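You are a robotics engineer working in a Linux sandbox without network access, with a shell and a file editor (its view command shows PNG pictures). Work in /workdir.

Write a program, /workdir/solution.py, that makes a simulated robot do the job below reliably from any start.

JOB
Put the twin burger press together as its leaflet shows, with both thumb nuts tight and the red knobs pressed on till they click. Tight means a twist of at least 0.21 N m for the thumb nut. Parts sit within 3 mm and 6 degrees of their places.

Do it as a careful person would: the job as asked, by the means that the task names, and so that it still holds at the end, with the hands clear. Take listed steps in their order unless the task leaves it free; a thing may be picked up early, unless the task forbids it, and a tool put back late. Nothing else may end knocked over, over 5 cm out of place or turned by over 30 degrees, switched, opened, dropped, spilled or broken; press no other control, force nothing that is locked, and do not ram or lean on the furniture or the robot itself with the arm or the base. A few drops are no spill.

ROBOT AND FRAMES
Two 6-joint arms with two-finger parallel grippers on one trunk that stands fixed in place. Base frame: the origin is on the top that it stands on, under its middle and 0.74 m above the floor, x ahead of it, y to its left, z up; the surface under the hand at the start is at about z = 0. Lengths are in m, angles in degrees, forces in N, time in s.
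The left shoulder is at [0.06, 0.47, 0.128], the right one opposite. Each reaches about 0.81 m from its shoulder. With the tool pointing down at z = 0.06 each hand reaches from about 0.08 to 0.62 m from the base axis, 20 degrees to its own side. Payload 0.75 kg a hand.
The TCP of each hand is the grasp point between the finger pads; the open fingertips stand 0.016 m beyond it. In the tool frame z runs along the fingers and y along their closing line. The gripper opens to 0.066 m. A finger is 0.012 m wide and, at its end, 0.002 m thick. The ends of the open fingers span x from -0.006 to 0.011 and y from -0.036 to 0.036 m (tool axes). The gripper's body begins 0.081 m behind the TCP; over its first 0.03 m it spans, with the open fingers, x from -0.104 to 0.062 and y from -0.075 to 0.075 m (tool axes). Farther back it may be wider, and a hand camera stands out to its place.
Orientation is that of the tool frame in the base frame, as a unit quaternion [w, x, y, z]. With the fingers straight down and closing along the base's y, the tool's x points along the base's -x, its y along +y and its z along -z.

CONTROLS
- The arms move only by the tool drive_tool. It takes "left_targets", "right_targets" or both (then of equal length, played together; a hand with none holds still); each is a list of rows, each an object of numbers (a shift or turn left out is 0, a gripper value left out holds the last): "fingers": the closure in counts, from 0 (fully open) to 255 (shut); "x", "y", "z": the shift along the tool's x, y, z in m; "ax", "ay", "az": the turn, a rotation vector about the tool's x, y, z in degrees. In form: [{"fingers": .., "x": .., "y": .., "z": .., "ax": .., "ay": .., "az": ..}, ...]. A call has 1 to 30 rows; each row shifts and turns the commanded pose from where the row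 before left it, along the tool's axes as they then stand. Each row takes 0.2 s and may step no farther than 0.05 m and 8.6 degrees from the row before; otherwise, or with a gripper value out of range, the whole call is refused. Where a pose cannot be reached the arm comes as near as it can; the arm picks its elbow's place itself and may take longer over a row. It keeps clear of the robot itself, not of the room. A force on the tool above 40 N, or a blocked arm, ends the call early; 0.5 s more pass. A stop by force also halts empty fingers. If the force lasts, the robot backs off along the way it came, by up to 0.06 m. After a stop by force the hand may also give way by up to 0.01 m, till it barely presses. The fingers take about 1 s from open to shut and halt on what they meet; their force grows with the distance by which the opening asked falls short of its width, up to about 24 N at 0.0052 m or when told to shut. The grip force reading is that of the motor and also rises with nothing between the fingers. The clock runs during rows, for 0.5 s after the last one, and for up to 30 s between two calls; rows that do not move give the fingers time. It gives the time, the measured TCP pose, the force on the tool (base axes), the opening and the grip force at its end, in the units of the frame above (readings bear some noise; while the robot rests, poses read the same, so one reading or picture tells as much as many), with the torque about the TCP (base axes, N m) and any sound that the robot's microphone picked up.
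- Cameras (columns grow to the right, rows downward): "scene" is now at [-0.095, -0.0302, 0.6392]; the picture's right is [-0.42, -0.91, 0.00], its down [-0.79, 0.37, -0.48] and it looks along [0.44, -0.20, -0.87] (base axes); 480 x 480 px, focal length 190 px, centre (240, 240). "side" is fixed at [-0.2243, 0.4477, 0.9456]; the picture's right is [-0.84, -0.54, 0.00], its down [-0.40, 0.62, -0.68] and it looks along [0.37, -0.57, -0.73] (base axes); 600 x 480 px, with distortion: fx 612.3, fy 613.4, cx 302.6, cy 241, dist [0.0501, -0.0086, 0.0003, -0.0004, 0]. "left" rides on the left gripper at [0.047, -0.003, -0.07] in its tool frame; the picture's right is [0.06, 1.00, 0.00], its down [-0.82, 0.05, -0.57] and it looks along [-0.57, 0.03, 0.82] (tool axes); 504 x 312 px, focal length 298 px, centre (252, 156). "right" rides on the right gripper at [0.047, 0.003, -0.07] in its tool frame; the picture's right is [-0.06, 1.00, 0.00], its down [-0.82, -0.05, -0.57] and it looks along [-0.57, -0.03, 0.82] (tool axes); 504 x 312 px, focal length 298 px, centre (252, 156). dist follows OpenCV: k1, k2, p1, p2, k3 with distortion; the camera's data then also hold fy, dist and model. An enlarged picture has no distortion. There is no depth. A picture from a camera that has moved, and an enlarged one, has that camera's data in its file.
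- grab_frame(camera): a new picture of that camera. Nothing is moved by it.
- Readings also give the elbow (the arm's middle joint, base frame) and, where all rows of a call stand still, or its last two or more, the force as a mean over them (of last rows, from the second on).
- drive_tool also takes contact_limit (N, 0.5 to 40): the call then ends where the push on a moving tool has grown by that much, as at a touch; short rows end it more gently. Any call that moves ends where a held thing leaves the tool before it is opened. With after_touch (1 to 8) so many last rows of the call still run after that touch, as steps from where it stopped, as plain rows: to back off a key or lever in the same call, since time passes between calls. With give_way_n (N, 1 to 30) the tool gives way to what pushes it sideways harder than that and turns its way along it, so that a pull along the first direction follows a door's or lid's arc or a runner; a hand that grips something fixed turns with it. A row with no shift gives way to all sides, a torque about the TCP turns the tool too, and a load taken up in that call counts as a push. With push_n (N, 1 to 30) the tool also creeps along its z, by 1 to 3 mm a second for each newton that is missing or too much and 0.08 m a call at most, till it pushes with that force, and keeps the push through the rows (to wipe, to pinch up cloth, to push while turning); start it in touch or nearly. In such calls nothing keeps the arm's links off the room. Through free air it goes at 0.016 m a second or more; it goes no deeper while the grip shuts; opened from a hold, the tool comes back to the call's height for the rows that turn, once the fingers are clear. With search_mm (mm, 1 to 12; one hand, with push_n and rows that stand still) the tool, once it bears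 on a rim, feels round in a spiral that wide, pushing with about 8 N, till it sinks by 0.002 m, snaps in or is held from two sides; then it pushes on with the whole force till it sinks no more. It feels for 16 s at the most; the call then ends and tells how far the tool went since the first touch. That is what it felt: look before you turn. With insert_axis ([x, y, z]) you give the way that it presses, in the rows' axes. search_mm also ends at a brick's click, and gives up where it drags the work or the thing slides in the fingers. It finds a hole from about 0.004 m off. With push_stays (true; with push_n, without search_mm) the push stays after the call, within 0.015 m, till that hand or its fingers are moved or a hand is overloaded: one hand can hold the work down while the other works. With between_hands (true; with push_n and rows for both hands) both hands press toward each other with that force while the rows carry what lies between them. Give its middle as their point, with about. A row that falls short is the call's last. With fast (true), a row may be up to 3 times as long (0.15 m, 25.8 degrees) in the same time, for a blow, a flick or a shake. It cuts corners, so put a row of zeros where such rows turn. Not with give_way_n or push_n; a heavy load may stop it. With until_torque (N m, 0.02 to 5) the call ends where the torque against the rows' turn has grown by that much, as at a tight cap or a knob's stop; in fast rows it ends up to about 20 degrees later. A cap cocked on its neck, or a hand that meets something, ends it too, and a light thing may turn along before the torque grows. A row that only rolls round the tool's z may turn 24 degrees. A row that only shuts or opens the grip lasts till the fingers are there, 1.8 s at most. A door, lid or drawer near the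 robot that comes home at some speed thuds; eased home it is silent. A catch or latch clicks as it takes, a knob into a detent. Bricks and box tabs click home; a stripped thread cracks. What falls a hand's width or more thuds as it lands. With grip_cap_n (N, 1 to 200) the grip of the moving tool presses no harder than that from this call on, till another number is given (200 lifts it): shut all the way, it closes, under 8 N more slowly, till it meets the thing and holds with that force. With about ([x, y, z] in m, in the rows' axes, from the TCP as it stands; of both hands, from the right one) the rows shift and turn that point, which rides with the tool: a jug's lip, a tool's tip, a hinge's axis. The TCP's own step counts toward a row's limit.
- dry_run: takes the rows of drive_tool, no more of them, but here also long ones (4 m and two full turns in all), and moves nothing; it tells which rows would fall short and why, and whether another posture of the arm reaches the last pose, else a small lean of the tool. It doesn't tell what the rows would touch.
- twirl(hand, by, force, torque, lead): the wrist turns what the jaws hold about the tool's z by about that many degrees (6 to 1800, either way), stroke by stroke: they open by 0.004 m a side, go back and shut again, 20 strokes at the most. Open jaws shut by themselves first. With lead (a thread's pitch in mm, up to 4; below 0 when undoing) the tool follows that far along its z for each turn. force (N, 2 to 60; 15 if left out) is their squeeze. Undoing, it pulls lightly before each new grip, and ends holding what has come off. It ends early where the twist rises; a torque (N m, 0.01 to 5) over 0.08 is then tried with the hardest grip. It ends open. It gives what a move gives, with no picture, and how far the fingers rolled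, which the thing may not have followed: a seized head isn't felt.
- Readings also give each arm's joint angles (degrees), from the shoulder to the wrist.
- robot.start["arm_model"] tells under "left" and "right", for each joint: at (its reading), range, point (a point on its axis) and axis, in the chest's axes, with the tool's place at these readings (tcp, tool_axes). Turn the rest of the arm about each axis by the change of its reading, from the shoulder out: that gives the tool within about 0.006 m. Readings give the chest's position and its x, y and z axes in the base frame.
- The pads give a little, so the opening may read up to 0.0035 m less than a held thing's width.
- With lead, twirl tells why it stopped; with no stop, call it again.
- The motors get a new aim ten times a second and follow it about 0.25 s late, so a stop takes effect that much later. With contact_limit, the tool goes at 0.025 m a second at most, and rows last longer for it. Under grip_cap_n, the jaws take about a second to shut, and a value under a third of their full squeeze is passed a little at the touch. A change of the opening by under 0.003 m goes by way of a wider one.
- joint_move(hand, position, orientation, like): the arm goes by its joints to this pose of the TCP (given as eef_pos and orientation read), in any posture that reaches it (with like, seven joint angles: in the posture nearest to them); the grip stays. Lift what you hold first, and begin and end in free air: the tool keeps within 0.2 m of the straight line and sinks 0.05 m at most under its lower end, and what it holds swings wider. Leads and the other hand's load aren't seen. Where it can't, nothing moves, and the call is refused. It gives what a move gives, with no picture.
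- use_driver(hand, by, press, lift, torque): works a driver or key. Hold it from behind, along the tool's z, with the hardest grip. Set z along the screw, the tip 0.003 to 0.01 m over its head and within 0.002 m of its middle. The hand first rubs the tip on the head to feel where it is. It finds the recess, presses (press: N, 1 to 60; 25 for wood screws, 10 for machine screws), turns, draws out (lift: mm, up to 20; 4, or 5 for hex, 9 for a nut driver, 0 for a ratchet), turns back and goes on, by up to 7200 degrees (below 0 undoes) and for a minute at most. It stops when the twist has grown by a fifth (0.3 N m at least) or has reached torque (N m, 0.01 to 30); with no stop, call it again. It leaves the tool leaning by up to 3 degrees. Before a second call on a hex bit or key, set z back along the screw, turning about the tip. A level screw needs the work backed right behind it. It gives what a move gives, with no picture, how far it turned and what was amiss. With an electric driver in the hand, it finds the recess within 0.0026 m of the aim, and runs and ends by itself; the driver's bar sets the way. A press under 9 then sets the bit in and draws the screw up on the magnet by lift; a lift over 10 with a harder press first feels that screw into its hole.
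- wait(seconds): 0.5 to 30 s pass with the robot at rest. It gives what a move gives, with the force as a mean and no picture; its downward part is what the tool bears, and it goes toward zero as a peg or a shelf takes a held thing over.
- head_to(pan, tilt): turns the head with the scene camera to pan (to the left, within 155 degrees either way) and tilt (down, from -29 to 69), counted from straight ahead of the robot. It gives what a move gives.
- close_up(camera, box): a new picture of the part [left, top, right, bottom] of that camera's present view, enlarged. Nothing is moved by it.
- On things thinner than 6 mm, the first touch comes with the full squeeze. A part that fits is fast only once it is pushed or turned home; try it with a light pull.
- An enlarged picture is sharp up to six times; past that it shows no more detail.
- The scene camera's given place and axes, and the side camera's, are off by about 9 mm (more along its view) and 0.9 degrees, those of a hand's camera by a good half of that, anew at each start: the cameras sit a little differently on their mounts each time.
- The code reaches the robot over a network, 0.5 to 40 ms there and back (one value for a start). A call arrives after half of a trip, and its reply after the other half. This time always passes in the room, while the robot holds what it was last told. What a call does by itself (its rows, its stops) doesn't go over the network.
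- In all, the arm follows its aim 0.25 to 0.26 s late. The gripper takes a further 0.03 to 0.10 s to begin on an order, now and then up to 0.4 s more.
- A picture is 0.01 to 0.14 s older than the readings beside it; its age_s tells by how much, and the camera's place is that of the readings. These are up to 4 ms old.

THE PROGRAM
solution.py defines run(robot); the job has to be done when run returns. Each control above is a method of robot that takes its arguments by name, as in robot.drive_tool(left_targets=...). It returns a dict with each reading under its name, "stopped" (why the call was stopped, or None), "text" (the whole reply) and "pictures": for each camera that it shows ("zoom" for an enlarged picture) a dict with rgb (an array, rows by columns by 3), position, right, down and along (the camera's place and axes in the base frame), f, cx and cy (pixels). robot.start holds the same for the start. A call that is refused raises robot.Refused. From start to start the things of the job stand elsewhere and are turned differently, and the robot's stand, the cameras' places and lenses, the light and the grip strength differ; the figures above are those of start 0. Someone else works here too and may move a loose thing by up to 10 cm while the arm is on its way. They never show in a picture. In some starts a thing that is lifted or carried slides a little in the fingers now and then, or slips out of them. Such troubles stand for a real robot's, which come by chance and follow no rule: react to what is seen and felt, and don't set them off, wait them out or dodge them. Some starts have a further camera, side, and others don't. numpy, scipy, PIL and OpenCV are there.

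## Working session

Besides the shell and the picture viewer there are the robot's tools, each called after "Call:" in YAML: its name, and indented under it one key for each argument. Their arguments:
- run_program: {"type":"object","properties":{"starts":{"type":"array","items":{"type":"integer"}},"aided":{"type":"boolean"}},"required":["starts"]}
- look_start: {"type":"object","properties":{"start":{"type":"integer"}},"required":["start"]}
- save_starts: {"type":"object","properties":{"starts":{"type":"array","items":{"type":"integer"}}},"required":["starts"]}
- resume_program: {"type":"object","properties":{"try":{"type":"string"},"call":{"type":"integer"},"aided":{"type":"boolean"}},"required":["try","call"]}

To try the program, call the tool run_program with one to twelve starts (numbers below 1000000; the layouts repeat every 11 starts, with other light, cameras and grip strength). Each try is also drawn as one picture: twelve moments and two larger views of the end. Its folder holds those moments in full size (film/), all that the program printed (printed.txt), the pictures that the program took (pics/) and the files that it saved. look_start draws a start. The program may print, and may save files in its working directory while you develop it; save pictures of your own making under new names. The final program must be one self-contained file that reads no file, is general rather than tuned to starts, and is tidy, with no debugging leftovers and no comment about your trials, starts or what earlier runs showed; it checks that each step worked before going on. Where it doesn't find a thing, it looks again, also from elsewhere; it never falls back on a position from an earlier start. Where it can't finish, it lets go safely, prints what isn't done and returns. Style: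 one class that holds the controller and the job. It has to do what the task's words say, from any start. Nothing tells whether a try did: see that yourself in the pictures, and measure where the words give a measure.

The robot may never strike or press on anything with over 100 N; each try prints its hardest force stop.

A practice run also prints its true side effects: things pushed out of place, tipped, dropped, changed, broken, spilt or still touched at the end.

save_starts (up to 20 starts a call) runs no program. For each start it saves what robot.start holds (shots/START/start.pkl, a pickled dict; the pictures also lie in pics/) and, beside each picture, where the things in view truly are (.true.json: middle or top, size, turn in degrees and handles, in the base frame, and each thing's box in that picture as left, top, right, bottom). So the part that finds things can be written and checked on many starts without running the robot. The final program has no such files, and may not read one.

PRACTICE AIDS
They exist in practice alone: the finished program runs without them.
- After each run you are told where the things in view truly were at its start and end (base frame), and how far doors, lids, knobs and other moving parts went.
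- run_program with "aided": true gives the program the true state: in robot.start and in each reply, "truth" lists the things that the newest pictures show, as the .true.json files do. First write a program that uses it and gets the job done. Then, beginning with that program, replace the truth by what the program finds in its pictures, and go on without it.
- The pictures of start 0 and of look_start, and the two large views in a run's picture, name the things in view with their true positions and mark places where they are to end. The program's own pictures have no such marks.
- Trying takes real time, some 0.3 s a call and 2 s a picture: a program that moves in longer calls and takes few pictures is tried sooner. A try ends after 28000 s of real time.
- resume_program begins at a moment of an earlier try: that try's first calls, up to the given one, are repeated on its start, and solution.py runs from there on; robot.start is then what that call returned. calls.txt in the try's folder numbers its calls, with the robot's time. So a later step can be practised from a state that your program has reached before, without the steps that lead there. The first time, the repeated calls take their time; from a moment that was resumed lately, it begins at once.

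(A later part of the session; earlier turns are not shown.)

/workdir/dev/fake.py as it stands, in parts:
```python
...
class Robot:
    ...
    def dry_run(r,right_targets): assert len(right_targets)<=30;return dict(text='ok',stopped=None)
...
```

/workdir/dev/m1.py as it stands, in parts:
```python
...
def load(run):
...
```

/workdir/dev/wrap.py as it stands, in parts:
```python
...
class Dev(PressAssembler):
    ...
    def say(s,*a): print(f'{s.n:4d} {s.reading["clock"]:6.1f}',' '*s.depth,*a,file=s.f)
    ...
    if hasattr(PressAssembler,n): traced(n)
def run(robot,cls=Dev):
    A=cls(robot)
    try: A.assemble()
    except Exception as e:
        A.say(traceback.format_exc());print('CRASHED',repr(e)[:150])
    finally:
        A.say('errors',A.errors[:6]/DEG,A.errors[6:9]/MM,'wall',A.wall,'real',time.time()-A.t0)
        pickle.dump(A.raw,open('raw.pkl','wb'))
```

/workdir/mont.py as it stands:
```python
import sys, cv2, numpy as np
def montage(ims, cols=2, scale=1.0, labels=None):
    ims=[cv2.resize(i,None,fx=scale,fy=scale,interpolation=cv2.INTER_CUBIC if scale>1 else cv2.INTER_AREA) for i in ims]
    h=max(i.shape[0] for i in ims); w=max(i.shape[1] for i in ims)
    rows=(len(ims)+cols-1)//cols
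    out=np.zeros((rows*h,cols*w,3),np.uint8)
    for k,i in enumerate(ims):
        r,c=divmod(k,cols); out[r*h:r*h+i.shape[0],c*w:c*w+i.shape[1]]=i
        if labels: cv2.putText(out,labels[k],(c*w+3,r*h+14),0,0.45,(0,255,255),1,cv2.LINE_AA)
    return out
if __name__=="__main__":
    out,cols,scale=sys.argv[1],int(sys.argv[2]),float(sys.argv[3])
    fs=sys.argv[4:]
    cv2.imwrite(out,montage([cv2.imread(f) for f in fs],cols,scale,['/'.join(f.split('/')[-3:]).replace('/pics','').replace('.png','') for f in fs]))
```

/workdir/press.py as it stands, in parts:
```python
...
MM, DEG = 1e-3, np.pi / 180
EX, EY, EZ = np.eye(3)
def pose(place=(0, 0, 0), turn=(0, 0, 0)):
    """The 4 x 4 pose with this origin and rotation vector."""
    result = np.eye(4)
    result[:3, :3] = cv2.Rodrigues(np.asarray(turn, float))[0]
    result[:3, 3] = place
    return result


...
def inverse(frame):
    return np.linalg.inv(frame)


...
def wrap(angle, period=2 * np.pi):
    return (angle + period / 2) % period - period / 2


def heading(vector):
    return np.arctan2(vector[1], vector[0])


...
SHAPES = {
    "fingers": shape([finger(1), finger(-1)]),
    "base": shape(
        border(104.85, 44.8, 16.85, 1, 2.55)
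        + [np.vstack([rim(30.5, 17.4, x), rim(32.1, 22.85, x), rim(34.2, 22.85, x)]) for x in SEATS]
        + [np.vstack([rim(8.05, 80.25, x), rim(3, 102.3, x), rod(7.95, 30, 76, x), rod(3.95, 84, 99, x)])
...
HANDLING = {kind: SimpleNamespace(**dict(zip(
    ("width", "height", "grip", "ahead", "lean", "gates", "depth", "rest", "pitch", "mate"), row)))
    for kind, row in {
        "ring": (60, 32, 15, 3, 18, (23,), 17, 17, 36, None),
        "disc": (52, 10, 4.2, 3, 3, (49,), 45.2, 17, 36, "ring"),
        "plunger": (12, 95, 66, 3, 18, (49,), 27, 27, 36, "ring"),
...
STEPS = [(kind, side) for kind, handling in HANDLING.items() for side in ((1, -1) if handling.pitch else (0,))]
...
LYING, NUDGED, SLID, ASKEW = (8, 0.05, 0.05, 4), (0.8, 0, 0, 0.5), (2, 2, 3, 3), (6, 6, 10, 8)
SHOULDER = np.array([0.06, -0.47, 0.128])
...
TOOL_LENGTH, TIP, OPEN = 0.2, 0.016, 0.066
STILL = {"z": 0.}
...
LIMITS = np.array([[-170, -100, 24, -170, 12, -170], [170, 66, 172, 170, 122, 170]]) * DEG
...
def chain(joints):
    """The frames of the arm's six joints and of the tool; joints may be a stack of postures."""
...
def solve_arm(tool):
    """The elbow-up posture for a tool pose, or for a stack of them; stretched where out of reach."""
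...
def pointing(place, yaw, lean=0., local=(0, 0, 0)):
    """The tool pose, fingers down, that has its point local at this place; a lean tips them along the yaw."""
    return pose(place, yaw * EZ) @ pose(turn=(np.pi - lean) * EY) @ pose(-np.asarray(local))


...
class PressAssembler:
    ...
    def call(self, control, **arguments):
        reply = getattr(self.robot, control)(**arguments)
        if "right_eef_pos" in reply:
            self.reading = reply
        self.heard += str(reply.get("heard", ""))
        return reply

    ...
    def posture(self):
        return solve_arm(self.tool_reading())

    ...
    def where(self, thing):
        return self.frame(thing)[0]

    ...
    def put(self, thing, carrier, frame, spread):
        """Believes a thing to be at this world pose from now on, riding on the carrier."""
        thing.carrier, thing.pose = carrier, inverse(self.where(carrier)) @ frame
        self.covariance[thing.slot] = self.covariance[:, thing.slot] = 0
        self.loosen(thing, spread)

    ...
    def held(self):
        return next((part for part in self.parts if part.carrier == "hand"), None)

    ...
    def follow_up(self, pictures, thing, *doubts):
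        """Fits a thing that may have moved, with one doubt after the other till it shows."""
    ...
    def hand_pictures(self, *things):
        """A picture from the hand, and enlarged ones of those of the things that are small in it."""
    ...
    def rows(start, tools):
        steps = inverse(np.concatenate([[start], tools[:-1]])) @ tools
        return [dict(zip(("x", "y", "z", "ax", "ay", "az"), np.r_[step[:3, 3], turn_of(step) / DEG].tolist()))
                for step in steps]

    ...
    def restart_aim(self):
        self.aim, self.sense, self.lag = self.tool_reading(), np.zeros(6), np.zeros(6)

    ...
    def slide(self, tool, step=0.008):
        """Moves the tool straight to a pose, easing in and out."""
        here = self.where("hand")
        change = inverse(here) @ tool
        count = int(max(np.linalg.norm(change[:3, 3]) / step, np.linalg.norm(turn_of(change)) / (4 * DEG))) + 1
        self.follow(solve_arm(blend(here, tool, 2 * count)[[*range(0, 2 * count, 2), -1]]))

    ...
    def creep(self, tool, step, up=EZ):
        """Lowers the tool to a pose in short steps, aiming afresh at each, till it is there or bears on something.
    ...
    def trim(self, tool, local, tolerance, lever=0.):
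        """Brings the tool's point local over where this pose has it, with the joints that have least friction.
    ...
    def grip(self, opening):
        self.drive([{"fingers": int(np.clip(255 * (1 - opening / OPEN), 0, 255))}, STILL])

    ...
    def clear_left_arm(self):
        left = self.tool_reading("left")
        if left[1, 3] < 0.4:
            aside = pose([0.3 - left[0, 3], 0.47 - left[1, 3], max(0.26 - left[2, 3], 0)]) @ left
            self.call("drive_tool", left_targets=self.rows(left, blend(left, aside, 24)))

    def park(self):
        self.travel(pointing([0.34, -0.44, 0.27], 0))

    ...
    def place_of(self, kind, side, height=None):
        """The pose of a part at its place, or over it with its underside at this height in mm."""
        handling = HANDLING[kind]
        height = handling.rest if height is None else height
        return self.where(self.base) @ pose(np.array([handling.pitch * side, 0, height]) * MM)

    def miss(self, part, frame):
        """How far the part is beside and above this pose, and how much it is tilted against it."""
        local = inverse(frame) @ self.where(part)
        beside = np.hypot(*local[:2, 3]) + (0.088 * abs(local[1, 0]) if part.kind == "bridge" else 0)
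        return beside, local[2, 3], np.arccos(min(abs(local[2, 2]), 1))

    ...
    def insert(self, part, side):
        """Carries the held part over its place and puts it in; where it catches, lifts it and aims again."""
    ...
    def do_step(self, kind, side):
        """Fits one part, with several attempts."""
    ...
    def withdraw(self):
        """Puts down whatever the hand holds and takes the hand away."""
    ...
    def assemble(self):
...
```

View /workdir/tmp/a.png

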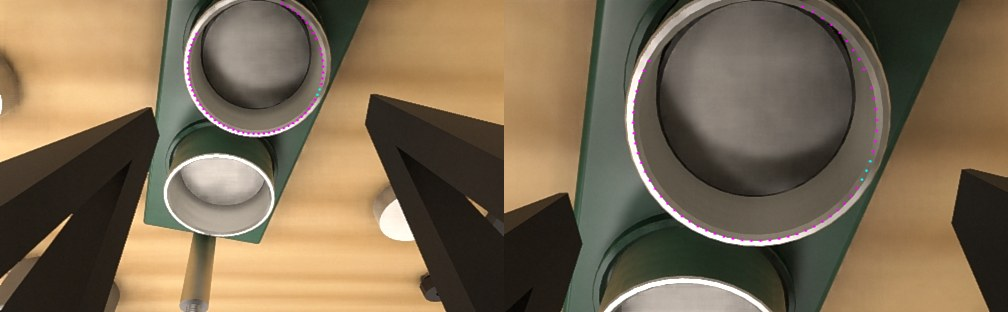

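```bash
cd /workdir/runs; n=$(grep -n "do_step nut 1" 010_start8/log.txt | cut -d: -f1); tail -n +$n 010_start8/log.txt | grep -v "move \|grip \|base ok" | cut -c1-250 | head -90
```

```text
 352  423.6  >> do_step nut 1
 352  423.6   >> take nut
 354  425.1    DRY right hand would fall short: row 5 (row 5: the arm would meet the robot's body; short by 0.012 m and 0.0 degrees; no clear posture reaches the last pose from here; it does with the tool turned by [-15
 355  425.1    choose q [  9.3 -21.1 155.    2.2  51.9  15.5] lean 6 room 1.01
 358  429.9    fit#105 nut ok 0.99 at [ 197.4 -439.5    0. ] d [1.1 0.5 0. ] tilt [ 0. -0.] 
 362  432.9    fit#106 nut ok 0.99 at [ 198.2 -439.2   -0. ] d [ 0.8  0.3 -0. ] tilt [ 0. -0.] 
 371  443.9    fit#107 nut ok 0.92 at [ 199.3 -440.5   28.7] d [-0.3  0.1 -0.5] tilt [0.2 0.2] in hand [ 2.8  0.1 22.9] 5 
 371  443.9   >> insert nut 1
 372  443.9    choose q [  61.1   16.5   88.6   -5.4   74.  -101.1] lean 5 room 2.03
 376  453.6    fit#108 nut ok 0.87 at [ 292.4 -100.3  126.8] d [-0.1 -0.  -0.1] tilt [0.1 1.8] in hand [ 2.8  0.1 23. ] 5 
 379  455.4    fit#110 nut ok 0.82 at [290.4 -97.7 110.3] d [ 0.1 -0.1  0.1] tilt [0.3 0.9] in hand [ 2.9  0.2 22.9] 5 
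 379  455.4    >> lower_in nut 1
 385  461.9    fit#112 nut ok 0.83 at [291.3 -98.6 100.9] d [-0. -0. -0.] tilt [0.1 0. ] in hand [ 2.8  0.2 23. ] 5 
 385  461.9    miss [0.7 2.5 0. ]
 389  465.0    fit#114 nut ok 0.82 at [290.1 -98.4 111. ] d [-0.1  0.  -0.1] tilt [ 0.7 -0.1] in hand [ 2.8  0.2 23. ] 5 
 389  465.0    >> lower_in nut 1
 400  477.5    fit#116 nut ok 0.81 at [290.4 -99.4  97.5] d [-0.  -0.1 -0.1] tilt [-0.2  0.9] in hand [ 2.8  0.4 23.1] 5 
 400  477.5    miss [ 0.5 -0.9  1. ]
 400  477.5   >> let_go nut base
 402  480.0   >> tighten nut 1
 406  482.6    fit#119 nut ok 0.85 0.85 0.85 0.85 at [290.1 -99.5  97.3] d [-0.4  0.  -0.1] tilt [0.  0.9] 
 406  482.6    miss [ 0.4 -3.5  0.9]
 406  482.6    miss [ 0.4 97.5  0.9]
 412  533.3    CALL twirl {'hand': 'right', 'by': 720, 'force': 15, 'lead': 1.25, 'torque': 0.3} fingers rolled: 720.0 | strokes: 5 tool [ 289.9 -100.5  116.4] open 0.045
 416  536.3    fit#121 nut ok 0.88 0.84 0.84 0.88 at [ 290.5 -100.5   95. ] d [ 0.2 -0.2  5.2] tilt [-0.1 -0. ] 
 416  536.3    miss [ 0.4 -5.8  0.2]
 416  536.3    miss [ 0.4 95.2  0.2]
 424  617.7    CALL twirl {'hand': 'right', 'by': 720, 'force': 15, 'lead': 1.25, 'torque': 0.3} fingers rolled: 720.0 | strokes: 5 tool [ 290.  -108.4  106.8] open 0.066
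 428  620.5    fit#122 base NO 0.48 at [ 202. -102.   -0.] d [0. 0. 0.] tilt [ 0.1 -0. ] yaw 1.2
 428  620.5    fit#123 nut ok 0.88 0.90 0.89 0.90 at [ 290.7 -106.4   92.9] d [ 0.3 -5.9 -2.1] tilt [ 0.9 -0.7] 
 428  620.5    miss [ 5.7 -7.9  1.1]
 428  620.5    !! tighten the nut is not on its stud
 428  620.5   >> recover 1 nut False
 432  626.8    >> search
 434  631.6   miss [ 5.7 -5.4  1.1]
 434  631.6   >> take nut
 436  633.2    choose q [57.6 17.1 88.8  0.  74.2 -0. ] lean 0 room 1.16
 439  638.1    fit#124 nut ok 0.92 at [ 290.4 -106.6   93.1] d [-0.3 -0.2  0.2] tilt [0.5 0.1] 
 443  640.8    fit#125 nut ok 0.90 at [ 290.6 -106.7   93. ] d [ 0.2 -0.1 -0. ] tilt [0.4 0.1] 
 457  658.7    fit#126 nut ok 0.86 at [ 290.8 -106.1  112.7] d [ 0.3 -0.2 -1.4] tilt [-3.7  0.1] in hand [ 2.3 -0.4 21.6] 5 
 457  658.7   >> insert nut 1
 458  658.7    choose q [ 60.2  18.9  85.3  -3.8  78.5 -96.5] lean 5 room 1.77
 459  660.5    CALL drive_tool {} stopped in row 6 (right hand): the held thing left the tool; the commanded pose is now the measured one tool [ 298.7 -106.1  203.7] open 0.0
 459  660.5    !! insert the arm stopped: stopped in row 6 (right hand): the held thing left the tool; the commanded pose is now the measured one
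 459  660.5   >> recover 1 nut True
 460  661.8    FORGET nut
 464  667.5    >> seek_on_press nut 1
 465  667.5     choose q [58.1 15.3 77.9 -0.  86.8 -0. ] lean 0 room 5.22
 468  669.3     fit#127 nut NO 0.15 0.26 0.25 0.26 at [ 290.2 -100.7   98.3] d [0. 0. 0.] tilt [ 0.1 -0. ] 
 468  669.3     FORGET nut
 468  669.3     fit#128 nut NO 0.28 0.29 0.29 0.29 at [ 290.2 -100.7  102.1] d [0. 0. 0.] tilt [ 0.1 -0. ] 
 468  669.3     FORGET nut
 469  669.3     choose q [ 58.2  15.1  78.2   0.   86.7 -89.9] lean 0 room 5.62
 472  674.8     fit#129 nut NO 0.19 0.17 0.21 0.21 at [ 290.2 -100.7  102.1] d [0. 0. 0.] tilt [ 0.1 -0. ] 
 472  674.8     FORGET nut
 472  674.8     fit#130 nut NO 0.27 0.27 0.29 0.29 at [ 290.2 -100.7  102.1] d [0. 0. 0.] tilt [ 0.1 -0. ] 
 472  674.8     FORGET nut
 472  674.8    >> search
 480  682.0     fit#131 nut NO 0.46 at [ 379.9 -115.1    0. ] d [0. 0. 0.] tilt [0. 0.] 
 480  682.0     fit#132 nut NO 0.22 at [ 625.8 -608.5    0. ] d [0. 0. 0.] tilt [0. 0.] 
 480  682.0     fit#133 nut NO 0.11 at [ 379.9 -617.3    0. ] d [0. 0. 0.] tilt [0. 0.] 
 480  682.0     fit#134 nut NO 0.13 at [ 225.2 -618.8    0. ] d [0. 0. 0.] tilt [0. 0.] 
 480  682.0     fit#135 nut NO 0.18 at [ 328.3 -617.3    0. ] d [0. 0. 0.] tilt [0. 0.] 
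 480  682.0     >> sweep
 481  682.0      choose q [58.1  5.6 80.7  0.  93.7 -0. ] lean 0 room 8.88
 483  687.3      fit#136 nut NO 0.24 at [351.  -62.7   0. ] d [0. 0. 0.] tilt [0. 0.] 
 483  687.3      fit#137 nut NO 0.32 at [414.4 193.8   0. ] d [0. 0. 0.] tilt [0. 0.] 
 483  687.3      fit#138 nut NO 0.33 at [365.4 193.8   0. ] d [0. 0. 0.] tilt [0. 0.] 
 483  687.3      fit#139 nut NO 0.25 at [294.8 193.8   0. ] d [0. 0. 0.] tilt [0. 0.] 
 483  687.3      fit#140 nut NO 0.30 at [317.8 190.9   0. ] d [0. 0. 0.] tilt [0. 0.] 
 484  687.3      choose q [-19.7 -49.5 125.6   0.  103.9  -0. ] lean 0 room 2.65
 487  692.8      choose q [-7.9 -8.1 96.9  0.  91.3 -0. ] lean 0 room 2.32
 490  696.5      choose q [ 53.6 -17.6 105.7   0.  101.8   0. ] lean 10 room 3.78
 492  700.8      fit#141 nut NO 0.37 at [358.9 -41.3   0. ] d [0. 0. 0.] tilt [0. 0.] 
 492  700.8      fit#142 nut NO 0.33 at [376.2  -9.6   0. ] d [0. 0. 0.] tilt [0. 0.] 
 493  700.8      choose q [27.8  0.1 87.5  0.  92.3 -0. ] lean 0 room 7.55
 496  704.1      choose q [72.   9.1 76.1  0.  94.8 -0. ] lean 0 room 4.55
 498  708.4      fit#143 nut NO 0.28 at [257.4 194.4   0. ] d [0. 0. 0.] tilt [0. 0.] 
 498  708.4      fit#144 nut NO 0.32 at [362.6 -98.1   0. ] d [0. 0. 0.] tilt [0. 0.] 
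 498  708.4      fit#145 nut NO 0.21 at [411.6 195.9   0. ] d [0. 0. 0.] tilt [0. 0.] 
 498  708.4      fit#146 nut NO 0.35 at [387.1 -95.2   0. ] d [0. 0. 0.] tilt [0. 0.] 
 498  708.4      fit#147 nut NO 0.24 at [362.6 195.9   0. ] d [0. 0. 0.] tilt [0. 0.] 
 498  708.4      fit#148 nut NO 0.26 at [296.3 194.4   0. ] d [0. 0. 0.] tilt [0. 0.] 
 499  708.4      choose q [50.1 15.8 69.4  0.  84.7  0. ] lean 10 room 8.43
 502  711.9      choose q [ 90.  -18.7 106.7  -0.  102.    0. ] lean 10 room 2.23
 504  716.6      fit#149 nut NO 0.21 at [-22.4 -41.8   0. ] d [0. 0. 0.] tilt [0. 0.] 
 504  716.6      fit#150 nut NO 0.22 at [ 31.  -21.6   0. ] d [0. 0. 0.] tilt [0. 0.] 
 505  716.6      choose q [ 51.9  16.1  66.2   0.   97.7 -96.2] lean 0 room 8.09
 507  721.8      fit#151 nut NO 0.46 at [213.5 147.    0. ] d [0. 0. 0.] tilt [0. 0.] 
 507  721.8      fit#152 nut NO 0.21 at [11.9 30.3  0. ] d [0. 0. 0.] tilt [0. 0.] 
```

```bash
cd /workdir; cat dev/off.py | head -60; echo ----; cat dev/lab.py | head -30; ls runs/010_start8 runs/010_start8/pics | head -24; sed -n 1,6p runs/010_start8/calls.txt | cut -c1-150;  sed -n 400,404p runs/010_start8/calls.txt | cut -c1-150
```

```text
import sys,pickle,glob,importlib,types
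sys.path[:0]=['/workdir','/workdir/dev']
import numpy as np, cv2
from mont import montage
import lab
np.set_printoptions(suppress=True,linewidth=170,precision=2)
src=''.join(open(f).read() for f in sorted(glob.glob('/workdir/src/[a-z]_*.py')))
open('/workdir/press.py','w').write(src)
from press import *
import press
NAMES={'press base':'base','press bridge':'bridge','mould ring':'ring','mould disc':'disc','press plunger':'plunger','thumb nut':'nut','push knob':'knob'}
def mk(st): return PressAssembler(types.SimpleNamespace(start=st,Refused=Exception))
def dev(A,p):
    A.reading=p['st'];q=A.develop(p,p['cam']=='right');q.tag=p['tag'];return q
def truth(run): return pickle.load(open(run+'/log.pkl','rb'))[0][2]
def tpose(t): return pose([*t['centre'][:2],0],[0,0,t['yaw']*DEG])
def overlay(A,p,things=None,sc=1):
    im=cv2.resize(p.rgb[...,::-1],None,fx=sc,fy=sc,interpolation=cv2.INTER_CUBIC);m=A.open_view(p)
    cs,_=cv2.findContours(m,cv2.RETR_LIST,cv2.CHAIN_APPROX_SIMPLE);cv2.drawContours(im,[(c*sc).astype(np.int32) for c in cs],-1,(255,200,0),1)
    for t in things or A.things:
        if t.pose is None: continue
        o=A.outline(p,t,m)
        if len(o.scale)<4: continue
        off,w=A.nearest_edges(p,o,.5*MM)
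        for (a,b),k in zip((o.pixels+.5)*sc-.5,w): cv2.circle(im,(int(a*16),int(b*16)),14,(255,0,255) if k>.25 else (255,255,0),-1,cv2.LINE_AA,4)
    return im
def save(ims,cols,sc=1,labels=None,f='a'): cv2.imwrite(f'/workdir/tmp/{f}.png',montage(ims,cols,sc,labels))
----
import numpy as np, pickle, cv2
from scipy.spatial.transform import Rotation as Rot
def Rv(v): return Rot.from_rotvec(v).as_matrix()
def Rz(a): return Rv([0,0,a])
def Ry(a): return Rv([0,a,0])
def Rx(a): return Rv([a,0,0])
def rv(R): return Rot.from_matrix(R).as_rotvec()
def Rq(q): return Rot.from_quat([q[1],q[2],q[3],q[0]]).as_matrix()
D=np.pi/180
SH={'right':np.array([0.06,-0.47,0.128]),'left':np.array([0.06,0.47,0.128])}
SG={'right':np.ones(6),'left':np.array([-1,1,1,-1,1,-1.])}
L1=0.30585;A1=np.arctan2(0.05955,0.3);L2=0.3;L3=0.2
def fk(h,q,full=False):
    R1=Rz(q[0]);R2=R1@Ry(q[1]);R3=R2@Ry(q[2]);R4=R3@Rz(q[3]);R5=R4@Ry(q[4]);R6=R5@Rz(q[5])
    e=SH[h]+R2@[0.05955,0,0.3];w=e+R3[:,2]*L2;p=w+R6[:,2]*L3
    if full: return p,R6,[SH[h],SH[h],e,w,w,w],[R1[:,2],R2[:,1],R3[:,1],R4[:,2],R5[:,1],R6[:,2]]
    return p,R6
def ik(h,p,R):
    w=p-L3*R[:,2]-SH[h];q1=np.arctan2(w[1],w[0]);r=np.hypot(w[0],w[1]);d=np.hypot(r,w[2])
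    c=np.clip((d*d-L1*L1-L2*L2)/(2*L1*L2),-1,1);b=np.arccos(c)
    a=np.arctan2(r,w[2])-np.arctan2(L2*np.sin(b),L1+L2*np.cos(b))
    q2=a-A1;q3=b+A1
    M=(Rz(q1)@Ry(q2+q3)).T@R
    return np.array([q1,q2,q3,np.arctan2(M[1,2],M[0,2]),np.arccos(np.clip(M[2,2],-1,1)),np.arctan2(M[2,1],-M[2,0])])
def down(yaw): return Rz(yaw*D)@Ry(np.pi)
class Lab:
    def __init__(s,robot):
        s.r=robot;s.st=dict(robot.start);s.log=[];s.f=open('log.txt','w',buffering=1);s.n=0
    def say(s,*a): print(*a,file=s.f)
    def call(s,name,**k):
runs/010_start8:
calls.txt
film
film.png
log.txt
ov
pics
printed.txt
raw.pkl
solution.py

runs/010_start8/pics:
000_left.json
000_left.png
000_right.json
000_right.png
000_scene.json
000_scene.png
000_side.json
000_side.png
005_scene.json
005_scene.png
006_zoom.json
006_zoom.png
1 5.3 s drive_tool
2 7.5 s drive_tool
3 8.6 s head_to
4 8.6 s grab_frame
5 8.6 s close_up
6 8.7 s close_up
400 477.6 s close_up
401 478.9 s drive_tool
402 480.0 s drive_tool
403 481.1 s drive_tool
404 482.6 s drive_tool
```

```bash
cd /workdir/runs; n=$(grep -n "do_step nut 1" 010_start8/log.txt | cut -d: -f1); tail -n +$n 010_start8/log.txt | grep -v "move \| NO \|choose" | cut -c1-170 | sed -n '62,125p'
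```

```text
 464  667.5    grip 66 -> 66.0
 464  667.5    >> seek_on_press nut 1
 468  669.3     FORGET nut
 468  669.3     FORGET nut
 472  674.8     FORGET nut
 472  674.8     FORGET nut
 472  674.8    >> search
 480  682.0     >> sweep
 519  740.7      fit#165 nut ok 0.62 at [ 195.7 -353.     0. ] d [-1.4 -0.6  0. ] tilt [-0. -0.] 
 519  740.7   >> take nut
 520  742.4    grip 66 -> 66.0
 525  749.9    fit#166 nut ok 0.77 at [ 189.9 -352.3   -0. ] d [-5.8  0.7 -0. ] tilt [-0. -0.] 
 529  752.8    fit#167 nut ok 0.71 at [ 189.5 -348.2   -0. ] d [-0.4  4.1 -0. ] tilt [ 0. -0.] 
 530  754.0    grip 48 -> 48.0
 535  762.0    grip 0 -> 30.3
 538  763.9    !! take the nut has slipped
 538  763.9   >> recover 1 nut False
 540  769.4    >> search
 542  772.8     FORGET knob
 548  772.8     >> sweep
 566  796.7      fit#176 knob ok 0.74 at [331.2 135.6   0. ] d [-0.  -0.5  0. ] tilt [0. 0.] 
 566  796.7   >> insert nut 1
 570  802.6    !! insert the nut has slipped
 570  802.6   >> recover 1 nut True
 572  805.9    >> search
 575  813.8    >> set_aside nut
 584  828.9     >> let_go nut None
 586  832.0      grip 42 -> 41.1
 587  834.3   >> take nut
 588  835.6    grip 66 -> 66.0
 592  840.2    FORGET nut
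 592  840.2    !! take the nut is not where it was
 592  840.2   >> recover 1 nut False
 594  842.6    grip 78 -> 66.0
 596  846.7    grip 66 -> 66.0
 596  846.7    >> seek_on_press nut 1
 596  846.7    >> search
 604  849.2     >> sweep
 652  915.8   >> take nut
 653  917.2    grip 66 -> 66.0
 658  927.0    fit#222 nut ok 0.99 at [ 454.2 -436.9   -0. ] d [1.5 0.6 0. ] tilt [ 0. -0.] 
 662  929.5    fit#223 nut ok 0.98 at [ 454.7 -437.1    0. ] d [ 0.5 -0.1  0. ] tilt [ 0. -0.] 
 663  930.9    grip 48 -> 48.0
 669  940.0    grip 0 -> 28.5
 672  942.0    fit#224 nut ok 0.97 at [ 453.5 -437.9   26.5] d [ 0.8 -0.1 -0. ] tilt [ 1.5 -0.4] in hand [ 3.1  0.2 21.2] 1 
 672  942.0   >> insert nut 1
 677  952.0    fit#225 nut ok 0.91 at [292.  -99.2 145.2] d [-0.1  0.1 -0.2] tilt [-0.6 -0.6] in hand [ 3.   0.1 21.4] 1 
 677  952.0    FORGET base
 677  952.0    !! insert the base is not where it was
 677  952.0   >> recover 1 nut True
 679  955.4    >> search
 688  963.3     fit#228 base ok 0.77 at [ 224.3 -103.6    0. ] d [ 2.9 -0.8  0. ] tilt [0. 0.] yaw 0.1
 688  963.3     fit#229 nut ok 0.86 at [ 381.6 -115.3    0. ] d [ 1.8 -0.3  0. ] tilt [-0.  0.] 
 688  963.3    >> set_aside nut
 692  971.5     fit#230 nut ok 0.94 at [ 342.1 -431.2   25.6] d [-0.  -0.1  0.2] tilt [-0.4  0.1] in hand [ 3.1  0.1 21.2] 1 
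 693  973.5     >> let_go nut None
 695  977.0      grip 42 -> 41.4
 697  980.9   >> take nut
 698  982.0    grip 66 -> 66.0
 702  986.6    FORGET nut
 702  986.6    !! take the nut is not where it was
 702  986.6   !! do_step the nut could not be fitted
 702  986.6  >> withdraw
 703  987.7   grip 66 -> 66.0
```

```bash
cd /workdir; cp press.py dev/press_v2.py; cat runs/010_start8/pics/006_zoom.json; ls runs/010_start8/pics | sed -n 17,30p | tr '\n' ' '; python3 - <<'E'
import pickle
r=pickle.load(open('runs/010_start8/raw.pkl','rb'))
print([(n,c) for n,c,k,rep in r[:14]])
for n,c,k,rep in r:
    if c=='twirl': print(n,rep['text'][-900:].replace('\n',' | '));print()
E
```

```text
{"position": [-0.0902, -0.0402, 0.6484], "right": [-0.4992, -0.8665, 0.0], "down": [-0.7015, 0.4042, -0.587], "along": [0.5086, -0.293, -0.8096], "f": 784.1, "cx": -86.1, "cy": 162.3, "age_s": 0.039}009_zoom.json 009_zoom.png 010_zoom.json 010_zoom.png 011_zoom.json 011_zoom.png 014_right.json 014_right.png 015_zoom.json 015_zoom.png 017_right.json 017_right.png 018_zoom.json 018_zoom.png [(1, 'drive_tool'), (2, 'drive_tool'), (3, 'head_to'), (4, 'grab_frame'), (5, 'close_up'), (6, 'close_up'), (7, 'close_up'), (8, 'close_up'), (9, 'close_up'), (10, 'close_up'), (11, 'drive_tool'), (12, 'grab_frame'), (13, 'close_up'), (14, 'drive_tool')]
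412 clock: 533.3 | left_eef_pos: [0.2995, 0.4738, 0.2578] | left_orientation: [-0.004, 0.001, 1.0, -0.005] | left_contact_force: [0.5, 0.1, 0.5] | left_mean force: [-0.09, 0.07, 0.0] | left_ft_torque: [0.0, -0.02, -0.05] | left_grip_width: 0.066 | left_gripper_force: 0.1 | left_joint angles: [-1.4, -22.1, 0.0, 106.5, 0.6, 96.1, -1.5] | left_elbow: [0.0029, 0.4689, 0.4281] | right_eef_pos: [0.2983, -0.1033, 0.1176] | right_orientation: [0.0, 0.113, 0.994, 0.002] | right_contact_force: [1.4, 3.0, 0.9] | right_mean force: [1.34, 2.57, 1.63] | right_ft_torque: [-0.09, 0.02, 0.05] | right_grip_width: 0.045 | right_gripper_force: 0.1 | right_joint angles: [56.9, 17.5, 0.0, 87.8, 0.2, 74.5, 69.7] | right_elbow: [0.14, -0.3471, 0.3959] | chest position: [-0.0001, 0.0, 0.128] | chest axes: [[1.0, 0.0, 0.0], [0.0, 1.0, 0.0], [0.0, 0.0, 1.0]] | head pan, tilt: [-29.9, 54.1] | fingers rolled: 720.0 | strokes: 5

424 clock: 617.7 | left_eef_pos: [0.2995, 0.4738, 0.2578] | left_orientation: [-0.004, 0.001, 1.0, -0.005] | left_contact_force: [0.6, 0.9, 0.6] | left_mean force: [-0.14, -0.15, -0.04] | left_ft_torque: [0.0, -0.02, 0.02] | left_grip_width: 0.066 | left_gripper_force: 0.1 | left_joint angles: [-1.4, -22.1, 0.0, 106.5, 0.6, 96.1, -1.5] | left_elbow: [0.0029, 0.4689, 0.4281] | right_eef_pos: [0.2983, -0.1111, 0.1082] | right_orientation: [0.005, 0.107, 0.994, 0.0] | right_contact_force: [0.0, 0.9, -0.5] | right_mean force: [0.42, 0.54, -1.2] | right_ft_torque: [0.06, -0.09, -0.01] | right_grip_width: 0.066 | right_gripper_force: 0.0 | right_joint angles: [56.6, 16.8, 0.0, 90.7, -0.5, 72.2, 69.1] | right_elbow: [0.1391, -0.3499, 0.3979] | chest position: [-0.0001, 0.0, 0.128] | chest axes: [[1.0, 0.0, 0.0], [0.0, 1.0, 0.0], [0.0, 0.0, 1.0]] | head pan, tilt: [-29.9, 54.1] | fingers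 rolled: 720.0 | strokes: 5
```

```bash
cd /workdir; cat > dev/replay.py <<'E'
"""replay.py RUN CALL: re-runs the recorded replies through the code that made them, saves the state at that call."""
import sys,pickle,glob,json,os,importlib.util
sys.path[:0]=['/workdir','/workdir/dev']
import numpy as np, cv2
class Stop(BaseException): pass
def shot(f):
    d=json.load(open(f));d['rgb']=cv2.imread(f[:-4]+'png')[...,::-1].copy();return d
class Tape:
    Refused=type('Refused',(Exception,),{})
    def __init__(s,run,stop):
        s.raw=pickle.load(open(run+'/raw.pkl','rb'));s.n=0;s.stop=stop
        s.pics=sorted((f for f in glob.glob(run+'/pics/*.json') if not os.path.basename(f).startswith('000') and 'true' not in f),key=lambda f:int(os.path.basename(f).split('_')[0]))
        num=run.rstrip('/').split('start')[-1];f=run+'/start.pkl'
        s.start=pickle.load(open(f if os.path.exists(f) else f'/workdir/shots/{num}/start.pkl','rb'))
    def __getattr__(s,name):
        def f(**k):
            if s.n==s.stop: raise Stop
            n,c,a,r=s.raw[s.n];s.n+=1
            assert c==name,(n,c,name)
            r=dict(r)
            if c in('grab_frame','close_up'): p=s.pics.pop(0);r['pictures']={p[:-5].split('_')[-1]:shot(p)}
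            return r
        return f
def state(A): return {k:v for k,v in A.__dict__.items() if k not in('robot','f','raw')}
if __name__=='__main__':
    run,n=sys.argv[1],int(sys.argv[2])
    spec=importlib.util.spec_from_file_location('old',sys.argv[3] if len(sys.argv)>3 else run+'/press.py');old=importlib.util.module_from_spec(spec);spec.loader.exec_module(old)
    A=old.PressAssembler(Tape(run,n))
    try: A.assemble()
    except Stop: pass
    os.makedirs(run+'/state',exist_ok=True);pickle.dump(state(A),open(f'{run}/state/{n}.pkl','wb'));print('saved',A.robot.n,list(A.fitted),A.held() and A.held().kind)
E
time python3 dev/replay.py runs/010_start8 402 dev/press_v2.py; ls -la runs/010_start8/state; df -h /workdir | tail -1; du -sh runs
```

```text
saved 402 [('ring', 1), ('ring', -1), ('disc', 1), ('disc', -1), ('plunger', 1), ('plunger', -1), ('bridge', 0)] None
total 67384
drwxr-xr-x 2 agent agent     4096 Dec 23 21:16 .
drwxr-xr-x 6 agent agent     4096 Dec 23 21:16 ..
-rw-r--r-- 1 agent agent 68990856 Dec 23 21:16 402.pkl
/dev/vda        252G  2.2G   79G   3% /
742M	runs
real	0m23.586s
user	0m40.797s
sys	0m0.321s
```

```bash
cd /workdir; python3 - <<'E'
s=open('dev/wrap.py').read()
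s=s.replace("""def run(robot,cls=Dev):
    A=cls(robot)
    try: A.assemble()""","""def snapshot(A):
    st={k:v for k,v in A.__dict__.items() if k not in('robot','f','raw')}
    st['first_survey']=[SimpleNamespace(**{k:v for k,v in vars(p).items() if k not in('slopes','grain')}) for p in A.first_survey]
    st['reading']={k:v for k,v in A.reading.items() if k!='pictures'}
    os.makedirs('state',exist_ok=True);pickle.dump(st,open(f'state/{A.n}.pkl','wb'))
def _do_step(s,*a,_f=Dev.do_step):
    snapshot(s);return _f(s,*a)
Dev.do_step=_do_step
def restore(A,run,n):
    st=pickle.load(open(f'/workdir/runs/{run}/state/{n}.pkl','rb'))
    for k in('t0','depth'): st.pop(k,None)
    A.__dict__.update(st);A.n=n;A.reading=A.robot.start
    for t in A.things:
        t.shape=SHAPES[t.kind]
        for k,v in vars(A.fresh).items(): t.__dict__.setdefault(k,v)
def go_on(A,steps=99):
    try:
        for st in [st for st in STEPS if st not in A.fitted][:steps]: A.do_step(*st)
    except RuntimeError as e: print('Giving up',e)
    A.withdraw()
def run(robot,job=Dev.assemble,state=None):
    A=Dev(robot);A.fresh=SimpleNamespace(**vars(A.base))
    import shutil;shutil.copy('/workdir/press.py','press.py')
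    if state: restore(A,*state)
    else: pickle.dump(dict(robot.start),open('start.pkl','wb'))
    try: job(A)""")
open('dev/wrap.py','w').write(s)
E
cat > solution.py <<'E'
import sys; sys.path.insert(0,'/workdir/dev')
import wrap as W
from press import *
def job(A):
    nut=[p for p in A.parts if p.carrier is A.base and p.kind=='nut'][0] if A.held() is None else A.held()
    if A.held(): A.put(nut,A.base,A.where(nut),(1,1,1,1))
    side=1;H=HANDLING['nut']
    def roll(angle,step,**k):
        n=int(np.ceil(abs(angle)/step));rows=[{'az':angle/n}]*n
        for i in range(0,n,28):
            r=A.call('drive_tool',right_targets=rows[i:i+28]+[STILL]*2,**k)
            A.aim=A.aim@pose(turn=EZ*DEG*angle/n*len(rows[i:i+28]))
            A.say('roll',angle,'q',A.posture()/DEG,'tool',A.where('hand')[:3,3]/MM,'F',np.array(r.get('right_mean force',r['right_contact_force'])),'T',r['right_ft_torque'],r['stopped'])
            if r['stopped']: A.restart_aim();return True
    def look():
        pics=A.hand_pictures(nut)
        A.follow_up(pics,A.base,(1,0,0,1),LYING);A.follow_up(pics,nut,(.3,1,.5,0))
        return A.miss(nut,A.place_of('nut',side,0))[1]/MM
    A.grip(0.042)
    for k in range(10):
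        roll(-150-A.posture()[5]/DEG,23)
        h=look()
        tool=A.place_of('nut',side,h+H.grip+1)@pointing(0,0,0,TIP*EZ)
        tool=tool@pose(turn=heading((inverse(tool)@A.where('hand'))[:3,0])*EZ)
        if k==0: A.slide(pose(0.002*EZ)@tool)
        A.creep(tool,0.003);A.trim(tool,TIP*EZ,0.5*MM)
        A.grip(0)
        A.say('closed; nut in hand',(inverse(A.where('hand'))@A.where(nut))[:3,3]/MM)
        if h>91.3:
            stop=roll(300,23,until_torque=0.3)
        else:
            for j in range(20):
                stop=roll(15,5,until_torque=0.3)
                if stop or abs(A.reading['right_ft_torque'][2])>0.45: stop=True;break
        look()
        A.grip(0.042)
        if stop: break
    look()
def run(robot): W.run(robot,job,('010_start8',402))
E
```

```text
(no output)
```

Call:
resume_program:
  try: "010_start8"
  call: 402

```text
start 8: the program ran to its end; ended at 598 s after 96 calls; force stops 0; side effects: none; picture: runs/011_start8/film.png
truly, at the start (base frame, m): press base middle [0.211, -0.104, 0.051], turned 1.0 degrees; press bridge middle [0.085, -0.288, 0.005], turned 87.0 degrees; mould ring middle [0.39, -0.023, 0.016], turned -26.0 degrees; mould disc middle [0.432, -0.178, 0.005], turned 141.0 degrees; press plunger middle [0.312, -0.355, 0.047], turned 84.0 degrees; mould ring middle [0.437, -0.334, 0.016], turned 105.0 degrees; mould disc middle [0.297, 0.008, 0.005], turned 84.0 degrees; press plunger middle [0.23, -0.541, 0.047], turned -53.0 degrees; thumb nut middle [0.457, -0.443, 0.008], turned -173.0 degrees; push knob middle [0.184, -0.352, 0.013], turned 67.0 degrees; thumb nut middle [0.201, -0.442, 0.008], turned 54.0 degrees; push knob middle [0.3, -0.28, 0.013], turned -126.0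 degrees; pump spout middle [0.309, 0.128, 0.011], turned -90.0 degrees; pump plunger middle [0.275, 0.215, 0.061], turned 90.0 degrees; pump plunger middle [0.323, 0.215, 0.061], turned 90.0 degrees; pump barrel middle [0.371, 0.215, 0.067], turned 90.0 degrees
truly, at the end (base frame, m): press base middle [0.211, -0.104, 0.051], turned 1.0 degrees; press bridge middle [0.211, -0.105, 0.085], turned 1.0 degrees; mould ring middle [0.248, -0.103, 0.033], turned 65.0 degrees; mould disc middle [0.175, -0.105, 0.022], turned 110.0 degrees; press plunger middle [0.247, -0.104, 0.074], turned -145.0 degrees; mould ring middle [0.175, -0.105, 0.033], turned 127.0 degrees; mould disc middle [0.248, -0.104, 0.022], turned -115.0 degrees; press plunger middle [0.175, -0.105, 0.074], turned -11.0 degrees; thumb nut middle [0.457, -0.443, 0.008], turned -173.0 degrees; push knob middle [0.184, -0.352, 0.013], turned 67.0 degrees; thumb nut middle [0.299, -0.103, 0.097], turned -166.0 degrees; push knob middle [0.3, -0.28, 0.013], turned -126.0 degrees; pump spout middle [0.309, 0.128, 0.011], turned -90.0 degrees; pump stand middle [0.333, 0.36, 0.02], turned -90.0 degrees; drip pan middle [0.216, 0.36, 0.008], turned -92.0 degrees; pump spout middle [0.419, 0.128, 0.011], turned -90.0 degrees
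```

```bash
cd /workdir/runs; grep -v "move \|grip \|CALL" 011_start8/log.txt | sed 's/tilt \[[^]]*\]//' | cut -c1-175 | grep -v "roll -" | awk '!/base ok/ || NR%6==0' | tail -62
```

```text
 406  482.5  fit#2 nut ok 0.88 at [290.3 -99.7  97.4] d [-0.3  0.4 -0. ]  
 406  482.5  miss [ 0.2 97.6  0.5]
 409  486.9  closed; nut in hand [ 0.7  0.2 22.1]
 410  490.6  roll 300 q [ 56.8  17.9  86.6   0.4  75.9 145. ] tool [ 290.4 -100.   118.7] F [-0.   1.1  1.9] T [-0.01, -0.01, 0.06] None
 412  490.6  fit#3 base ok 0.93 at [ 202.2 -102.2   -0. ] d [ 0.1  0.3 -0. ]  yaw 1.9
 412  490.6  fit#4 nut ok 0.81 at [290.4 -99.5  96.6] d [-0.  -0.3 -0.8]  
 412  490.6  miss [ 0.1 96.8  0.1]
 416  496.2  fit#6 nut ok 0.93 at [290.2 -99.7  96.5] d [ 0.1 -0.1 -0.1]  
 416  496.2  miss [ 0.1 96.6  0.1]
 419  499.8  closed; nut in hand [ 0.2 -0.  21.5]
 420  503.5  roll 300 q [ 56.9  18.1  86.6   0.2  75.6 150.6] tool [290.3 -99.6 116.9] F [ 0.3 -2.5  0.5] T [0.08, 0.18, 0.04] None
 422  503.5  fit#8 nut ok 0.81 at [290.3 -99.5  95.6] d [ 0.1 -0.  -0.9]  
 422  503.5  miss [ 0.2 95.8  0.4]
 426  509.0  fit#10 nut ok 0.92 at [290.3 -99.9  95.5] d [-0.   0.2 -0.1]  
 426  509.0  miss [ 0.3 95.6  0.3]
 433  517.0  closed; nut in hand [ 0.2  0.2 19.8]
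 434  520.7  roll 300 q [ 56.9  18.4  86.7   0.3  75.5 150.3] tool [290.3 -99.8 114.6] F [ 0.4 -1.2  3.7] T [-0.08, 0.12, 0.06] None
 436  520.7  fit#12 nut ok 0.84 at [290.3 -99.5  94.6] d [-0.   0.  -0.9]  
 436  520.7  miss [ 0.3 94.8  0.5]
 440  526.6  fit#14 nut ok 0.94 at [290.4 -99.7  94.4] d [ 0.   0.1 -0.1]  
 440  526.6  miss [ 0.3 94.6  0.3]
 443  530.1  closed; nut in hand [ 0.2  0.2 19.1]
 444  533.8  roll 300 q [ 57.   18.5  86.9   0.   75.2 150.3] tool [290.2 -99.4 112.9] F [3.  2.6 1.3] T [0.03, 0.13, 0.03] None
 446  533.8  fit#15 base ok 0.91 at [ 202.2 -102.4   -0. ] d [ 0.2  0.1 -0. ]  yaw 1.6
 446  533.8  fit#16 nut ok 0.81 at [290.3 -99.5  93.6] d [-0.2  0.1 -0.9]  
 446  533.8  miss [ 0.4 93.7  0.4]
 450  539.2  fit#18 nut ok 0.88 at [290.4 -99.8  93.5] d [ 0.1 -0.1 -0. ]  
 450  539.2  miss [ 0.4 93.7  0.4]
 455  545.2  closed; nut in hand [ 0.5  0.2 18.2]
 456  548.9  roll 300 q [ 57.1  18.7  87.   -0.1  75.2 150.5] tool [290.3 -99.9 111.1] F [ 1.2  2.8 -0.1] T [0.09, -0.04, 0.03] None
 458  548.9  fit#20 nut ok 0.80 at [290.5 -99.5  92.7] d [ 0.1 -0.1 -0.8]  
 458  548.9  miss [ 0.3 92.9  0.6]
 462  554.0  fit#22 nut ok 0.89 at [290.4 -99.8  92.5] d [ 0.1 -0.  -0.2]  
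 462  554.0  miss [ 0.3 92.7  0.5]
 465  557.5  closed; nut in hand [ 0.5 -0.  18.4]
 466  561.2  roll 300 q [ 56.9  18.8  87.    0.1  75.3 150.1] tool [ 290.3 -100.   110.3] F [-1.4 -4.4 -0. ] T [0.08, 0.09, 0.07] None
 468  561.2  fit#24 nut ok 0.85 at [290.4 -99.6  91.7] d [ 0.   0.  -0.8]  
 468  561.2  miss [ 0.3 91.8  0.6]
 472  567.0  fit#26 nut ok 0.89 at [290.5 -99.7  91.5] d [ 0.1 -0.1 -0.2]  
 472  567.0  miss [ 0.3 91.6  0.5]
 476  571.7  closed; nut in hand [-0.1 -0.1 18.4]
 477  575.4  roll 300 q [ 56.7  19.   86.9   0.6  75.2 150.1] tool [290.5 -99.3 109.3] F [ 0.6  2.  -0.2] T [0.2, 0.15, 0.06] None
 479  575.4  fit#27 base ok 0.96 at [ 202.3 -102.1   -0. ] d [ 0.1  0.  -0. ]  yaw 1.5
 479  575.4  fit#28 nut ok 0.88 at [290.5 -99.6  90.4] d [-0.1 -0.  -1.1]  
 479  575.4  miss [ 0.2 90.6  0.5]
 483  580.5  fit#30 nut ok 0.89 at [290.7 -99.8  90.2] d [ 0.  -0.1 -0.1]  
 483  580.5  miss [ 0.2 90.4  0.4]
 485  583.1  closed; nut in hand [ 0.2 -0.  18.7]
 486  584.6  roll 15 q [  56.8   18.9   87.1    0.3   75.  -134.8] tool [290.8 -99.6 108.8] F [1.2 0.5 5. ] T [-0.02, 0.11, 0.05] None
 487  586.1  roll 15 q [  56.9   18.9   87.1    0.2   74.9 -120. ] tool [290.8 -99.6 108.7] F [0.7 1.  5.7] T [-0.14, 0.11, 0.03] None
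 488  587.6  roll 15 q [  56.9   18.9   87.1    0.2   75.  -104.9] tool [290.8 -99.7 108.7] F [-0.8 -1.5  0.1] T [0.33, -0.26, 0.04] None
 489  589.1  roll 15 q [ 56.8  19.   87.    0.3  75.  -90.3] tool [290.8 -99.8 108.6] F [0.6 0.7 5.9] T [-0.16, 0.24, 0.15] None
 490  591.1  roll 15 q [ 56.8  18.9  87.1   0.3  75.  -75.9] tool [290.8 -99.8 108.6] F [0.8 0.8 4.6] T [-0.08, 0.13, 0.29] None
 491  593.4  roll 15 q [ 56.8  18.9  87.1   0.1  75.1 -61.2] tool [ 291.  -100.6  108.5] F [-0.6 -3.   2.4] T [0.02, 0.12, 0.41] None
 492  594.9  roll 15 q [ 56.6  18.8  87.2  -0.1  75.8 -46.1] tool [ 291.3 -104.2  108.8] F [ -3.3 -10.1   5.7] T [0.04, -0.12, 0.37] None
 493  596.4  roll 15 q [ 56.6  18.9  87.3  -0.3  76.4 -32.8] tool [ 290.5 -106.5  108.6] F [-2.3 -5.2 -6.1] T [0.14, -0.07, -0.02] stopped in row 4 (right hand): the torque gr
 495  596.4  fit#32 nut ok 0.86 at [290.4 -99.5  89.8] d [-0.1  0.  -0.5]  
 495  596.4  miss [ 0.1 89.9  0.3]
 498  597.7  fit#33 base ok 0.88 at [ 202.3 -102.2   -0. ] d [ 0.   0.1 -0. ]  yaw 1.7
 498  597.7  fit#34 nut ok 0.89 at [290.4 -99.7  89.8] d [-0.  -0.1  0. ]  
 498  597.7  miss [ 0.1 90.   0.2]
 498  597.7  errors [ 1.1 -0.3  0.6  0.  -0.1  2.8] [-0.4 -1.2  5.2] wall -0.6445000000000047 real 206.35399317741394
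```

```bash
cd /workdir; cat > solution.py <<'E'
import sys; sys.path.insert(0,'/workdir/dev')
from press import *
import pickle
def run(robot):
    A=PressAssembler(robot);A.clear_left_arm();A.park()
    rng=np.random.default_rng(robot.start['right_eef_pos'][0].__hash__()%1000);out=[]
    while len(out)<700:
        r,a=rng.uniform(.09,.22),rng.uniform(-70,125)*DEG
        p=SHOULDER*[1,1,0]+[r*np.cos(a),r*np.sin(a),rng.uniform(.005,.13)]
        if len(out)%5==0:
            r,a=rng.uniform(.07,.2),rng.uniform(-100,40)*DEG;p=np.array([r*np.cos(a),r*np.sin(a),rng.uniform(.005,.13)])
        t=pointing(p,rng.uniform(-np.pi,np.pi),rng.uniform(-50,50)*DEG,TIP*EZ)
        q=solve_arm(t)
        if (q<LIMITS[0]).any() or (q>LIMITS[1]).any(): continue
        way=chain(np.linspace(A.posture(),q,5)[1:])[-1]
        try: txt=robot.dry_run(right_targets=A.rows(A.aim,way))['text']
        except robot.Refused as e: continue
        out.append((t,txt))
    pickle.dump(out,open('probe.pkl','wb'))
E
```

```text
(no output)
```

Call:
run_program:
  starts: [2]

```text
start 2: the program crashed; ended at 0 s after 0 calls; force stops 0; side effects: none; picture: runs/012_start2/film.png
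truly, at the start (base frame, m): press base middle [0.34, -0.202, 0.051], turned 96.0 degrees; press bridge middle [0.037, -0.3, 0.005], turned 86.0 degrees; mould ring middle [0.149, -0.043, 0.016], turned -151.0 degrees; mould disc middle [0.224, -0.186, 0.005], turned -105.0 degrees; press plunger middle [0.16, -0.573, 0.047], turned -58.0 degrees; mould ring middle [0.22, 0.054, 0.016], turned -176.0 degrees; mould disc middle [0.394, 0.007, 0.005], turned -170.0 degrees; press plunger middle [0.165, -0.402, 0.047], turned 108.0 degrees; thumb nut middle [0.486, -0.439, 0.008], turned -6.0 degrees; push knob middle [0.2, -0.334, 0.013], turned -147.0 degrees; thumb nut middle [0.39, -0.478, 0.008], turned -165.0 degrees; push knob middle [0.326, -0.507, 0.013], turned 119.0 degrees; pump stand middle [0.333, 0.36, 0.02], turned -90.0 degrees; pump barrel middle [0.419, 0.215, 0.067], turned 90.0 degrees; pump barrel middle [0.371, 0.215, 0.067], turned 90.0 degrees; drip pan middle [0.216, 0.36, 0.008], turned -92.0 degrees
truly, at the end (base frame, m): press base middle [0.34, -0.202, 0.051], turned 96.0 degrees; press bridge middle [0.037, -0.3, 0.005], turned 86.0 degrees; mould ring middle [0.149, -0.043, 0.016], turned -151.0 degrees; mould disc middle [0.224, -0.186, 0.005], turned -105.0 degrees; press plunger middle [0.16, -0.573, 0.047], turned -58.0 degrees; mould ring middle [0.22, 0.054, 0.016], turned -176.0 degrees; mould disc middle [0.394, 0.007, 0.005], turned -170.0 degrees; press plunger middle [0.165, -0.402, 0.047], turned 108.0 degrees; thumb nut middle [0.486, -0.439, 0.008], turned -6.0 degrees; push knob middle [0.2, -0.334, 0.013], turned -147.0 degrees; thumb nut middle [0.39, -0.478, 0.008], turned -165.0 degrees; push knob middle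 [0.326, -0.507, 0.013], turned 119.0 degrees; pump stand middle [0.333, 0.36, 0.02], turned -90.0 degrees; pump barrel middle [0.419, 0.215, 0.067], turned 90.0 degrees; pump barrel middle [0.371, 0.215, 0.067], turned 90.0 degrees; drip pan middle [0.216, 0.36, 0.008], turned -92.0 degrees
Traceback (most recent call last):
  File "solution.py", line 2, in <module>
    from press import *
ModuleNotFoundError: No module named 'press'
```

```bash
cd /workdir; sed -i "1s#.*#import sys; sys.path[:0]=['/workdir','/workdir/dev']#; s/A.clear_left_arm();//" solution.py; head -5 solution.py
```

```text
import sys; sys.path[:0]=['/workdir','/workdir/dev']
from press import *
import pickle
def run(robot):
    A=PressAssembler(robot);A.park()
```

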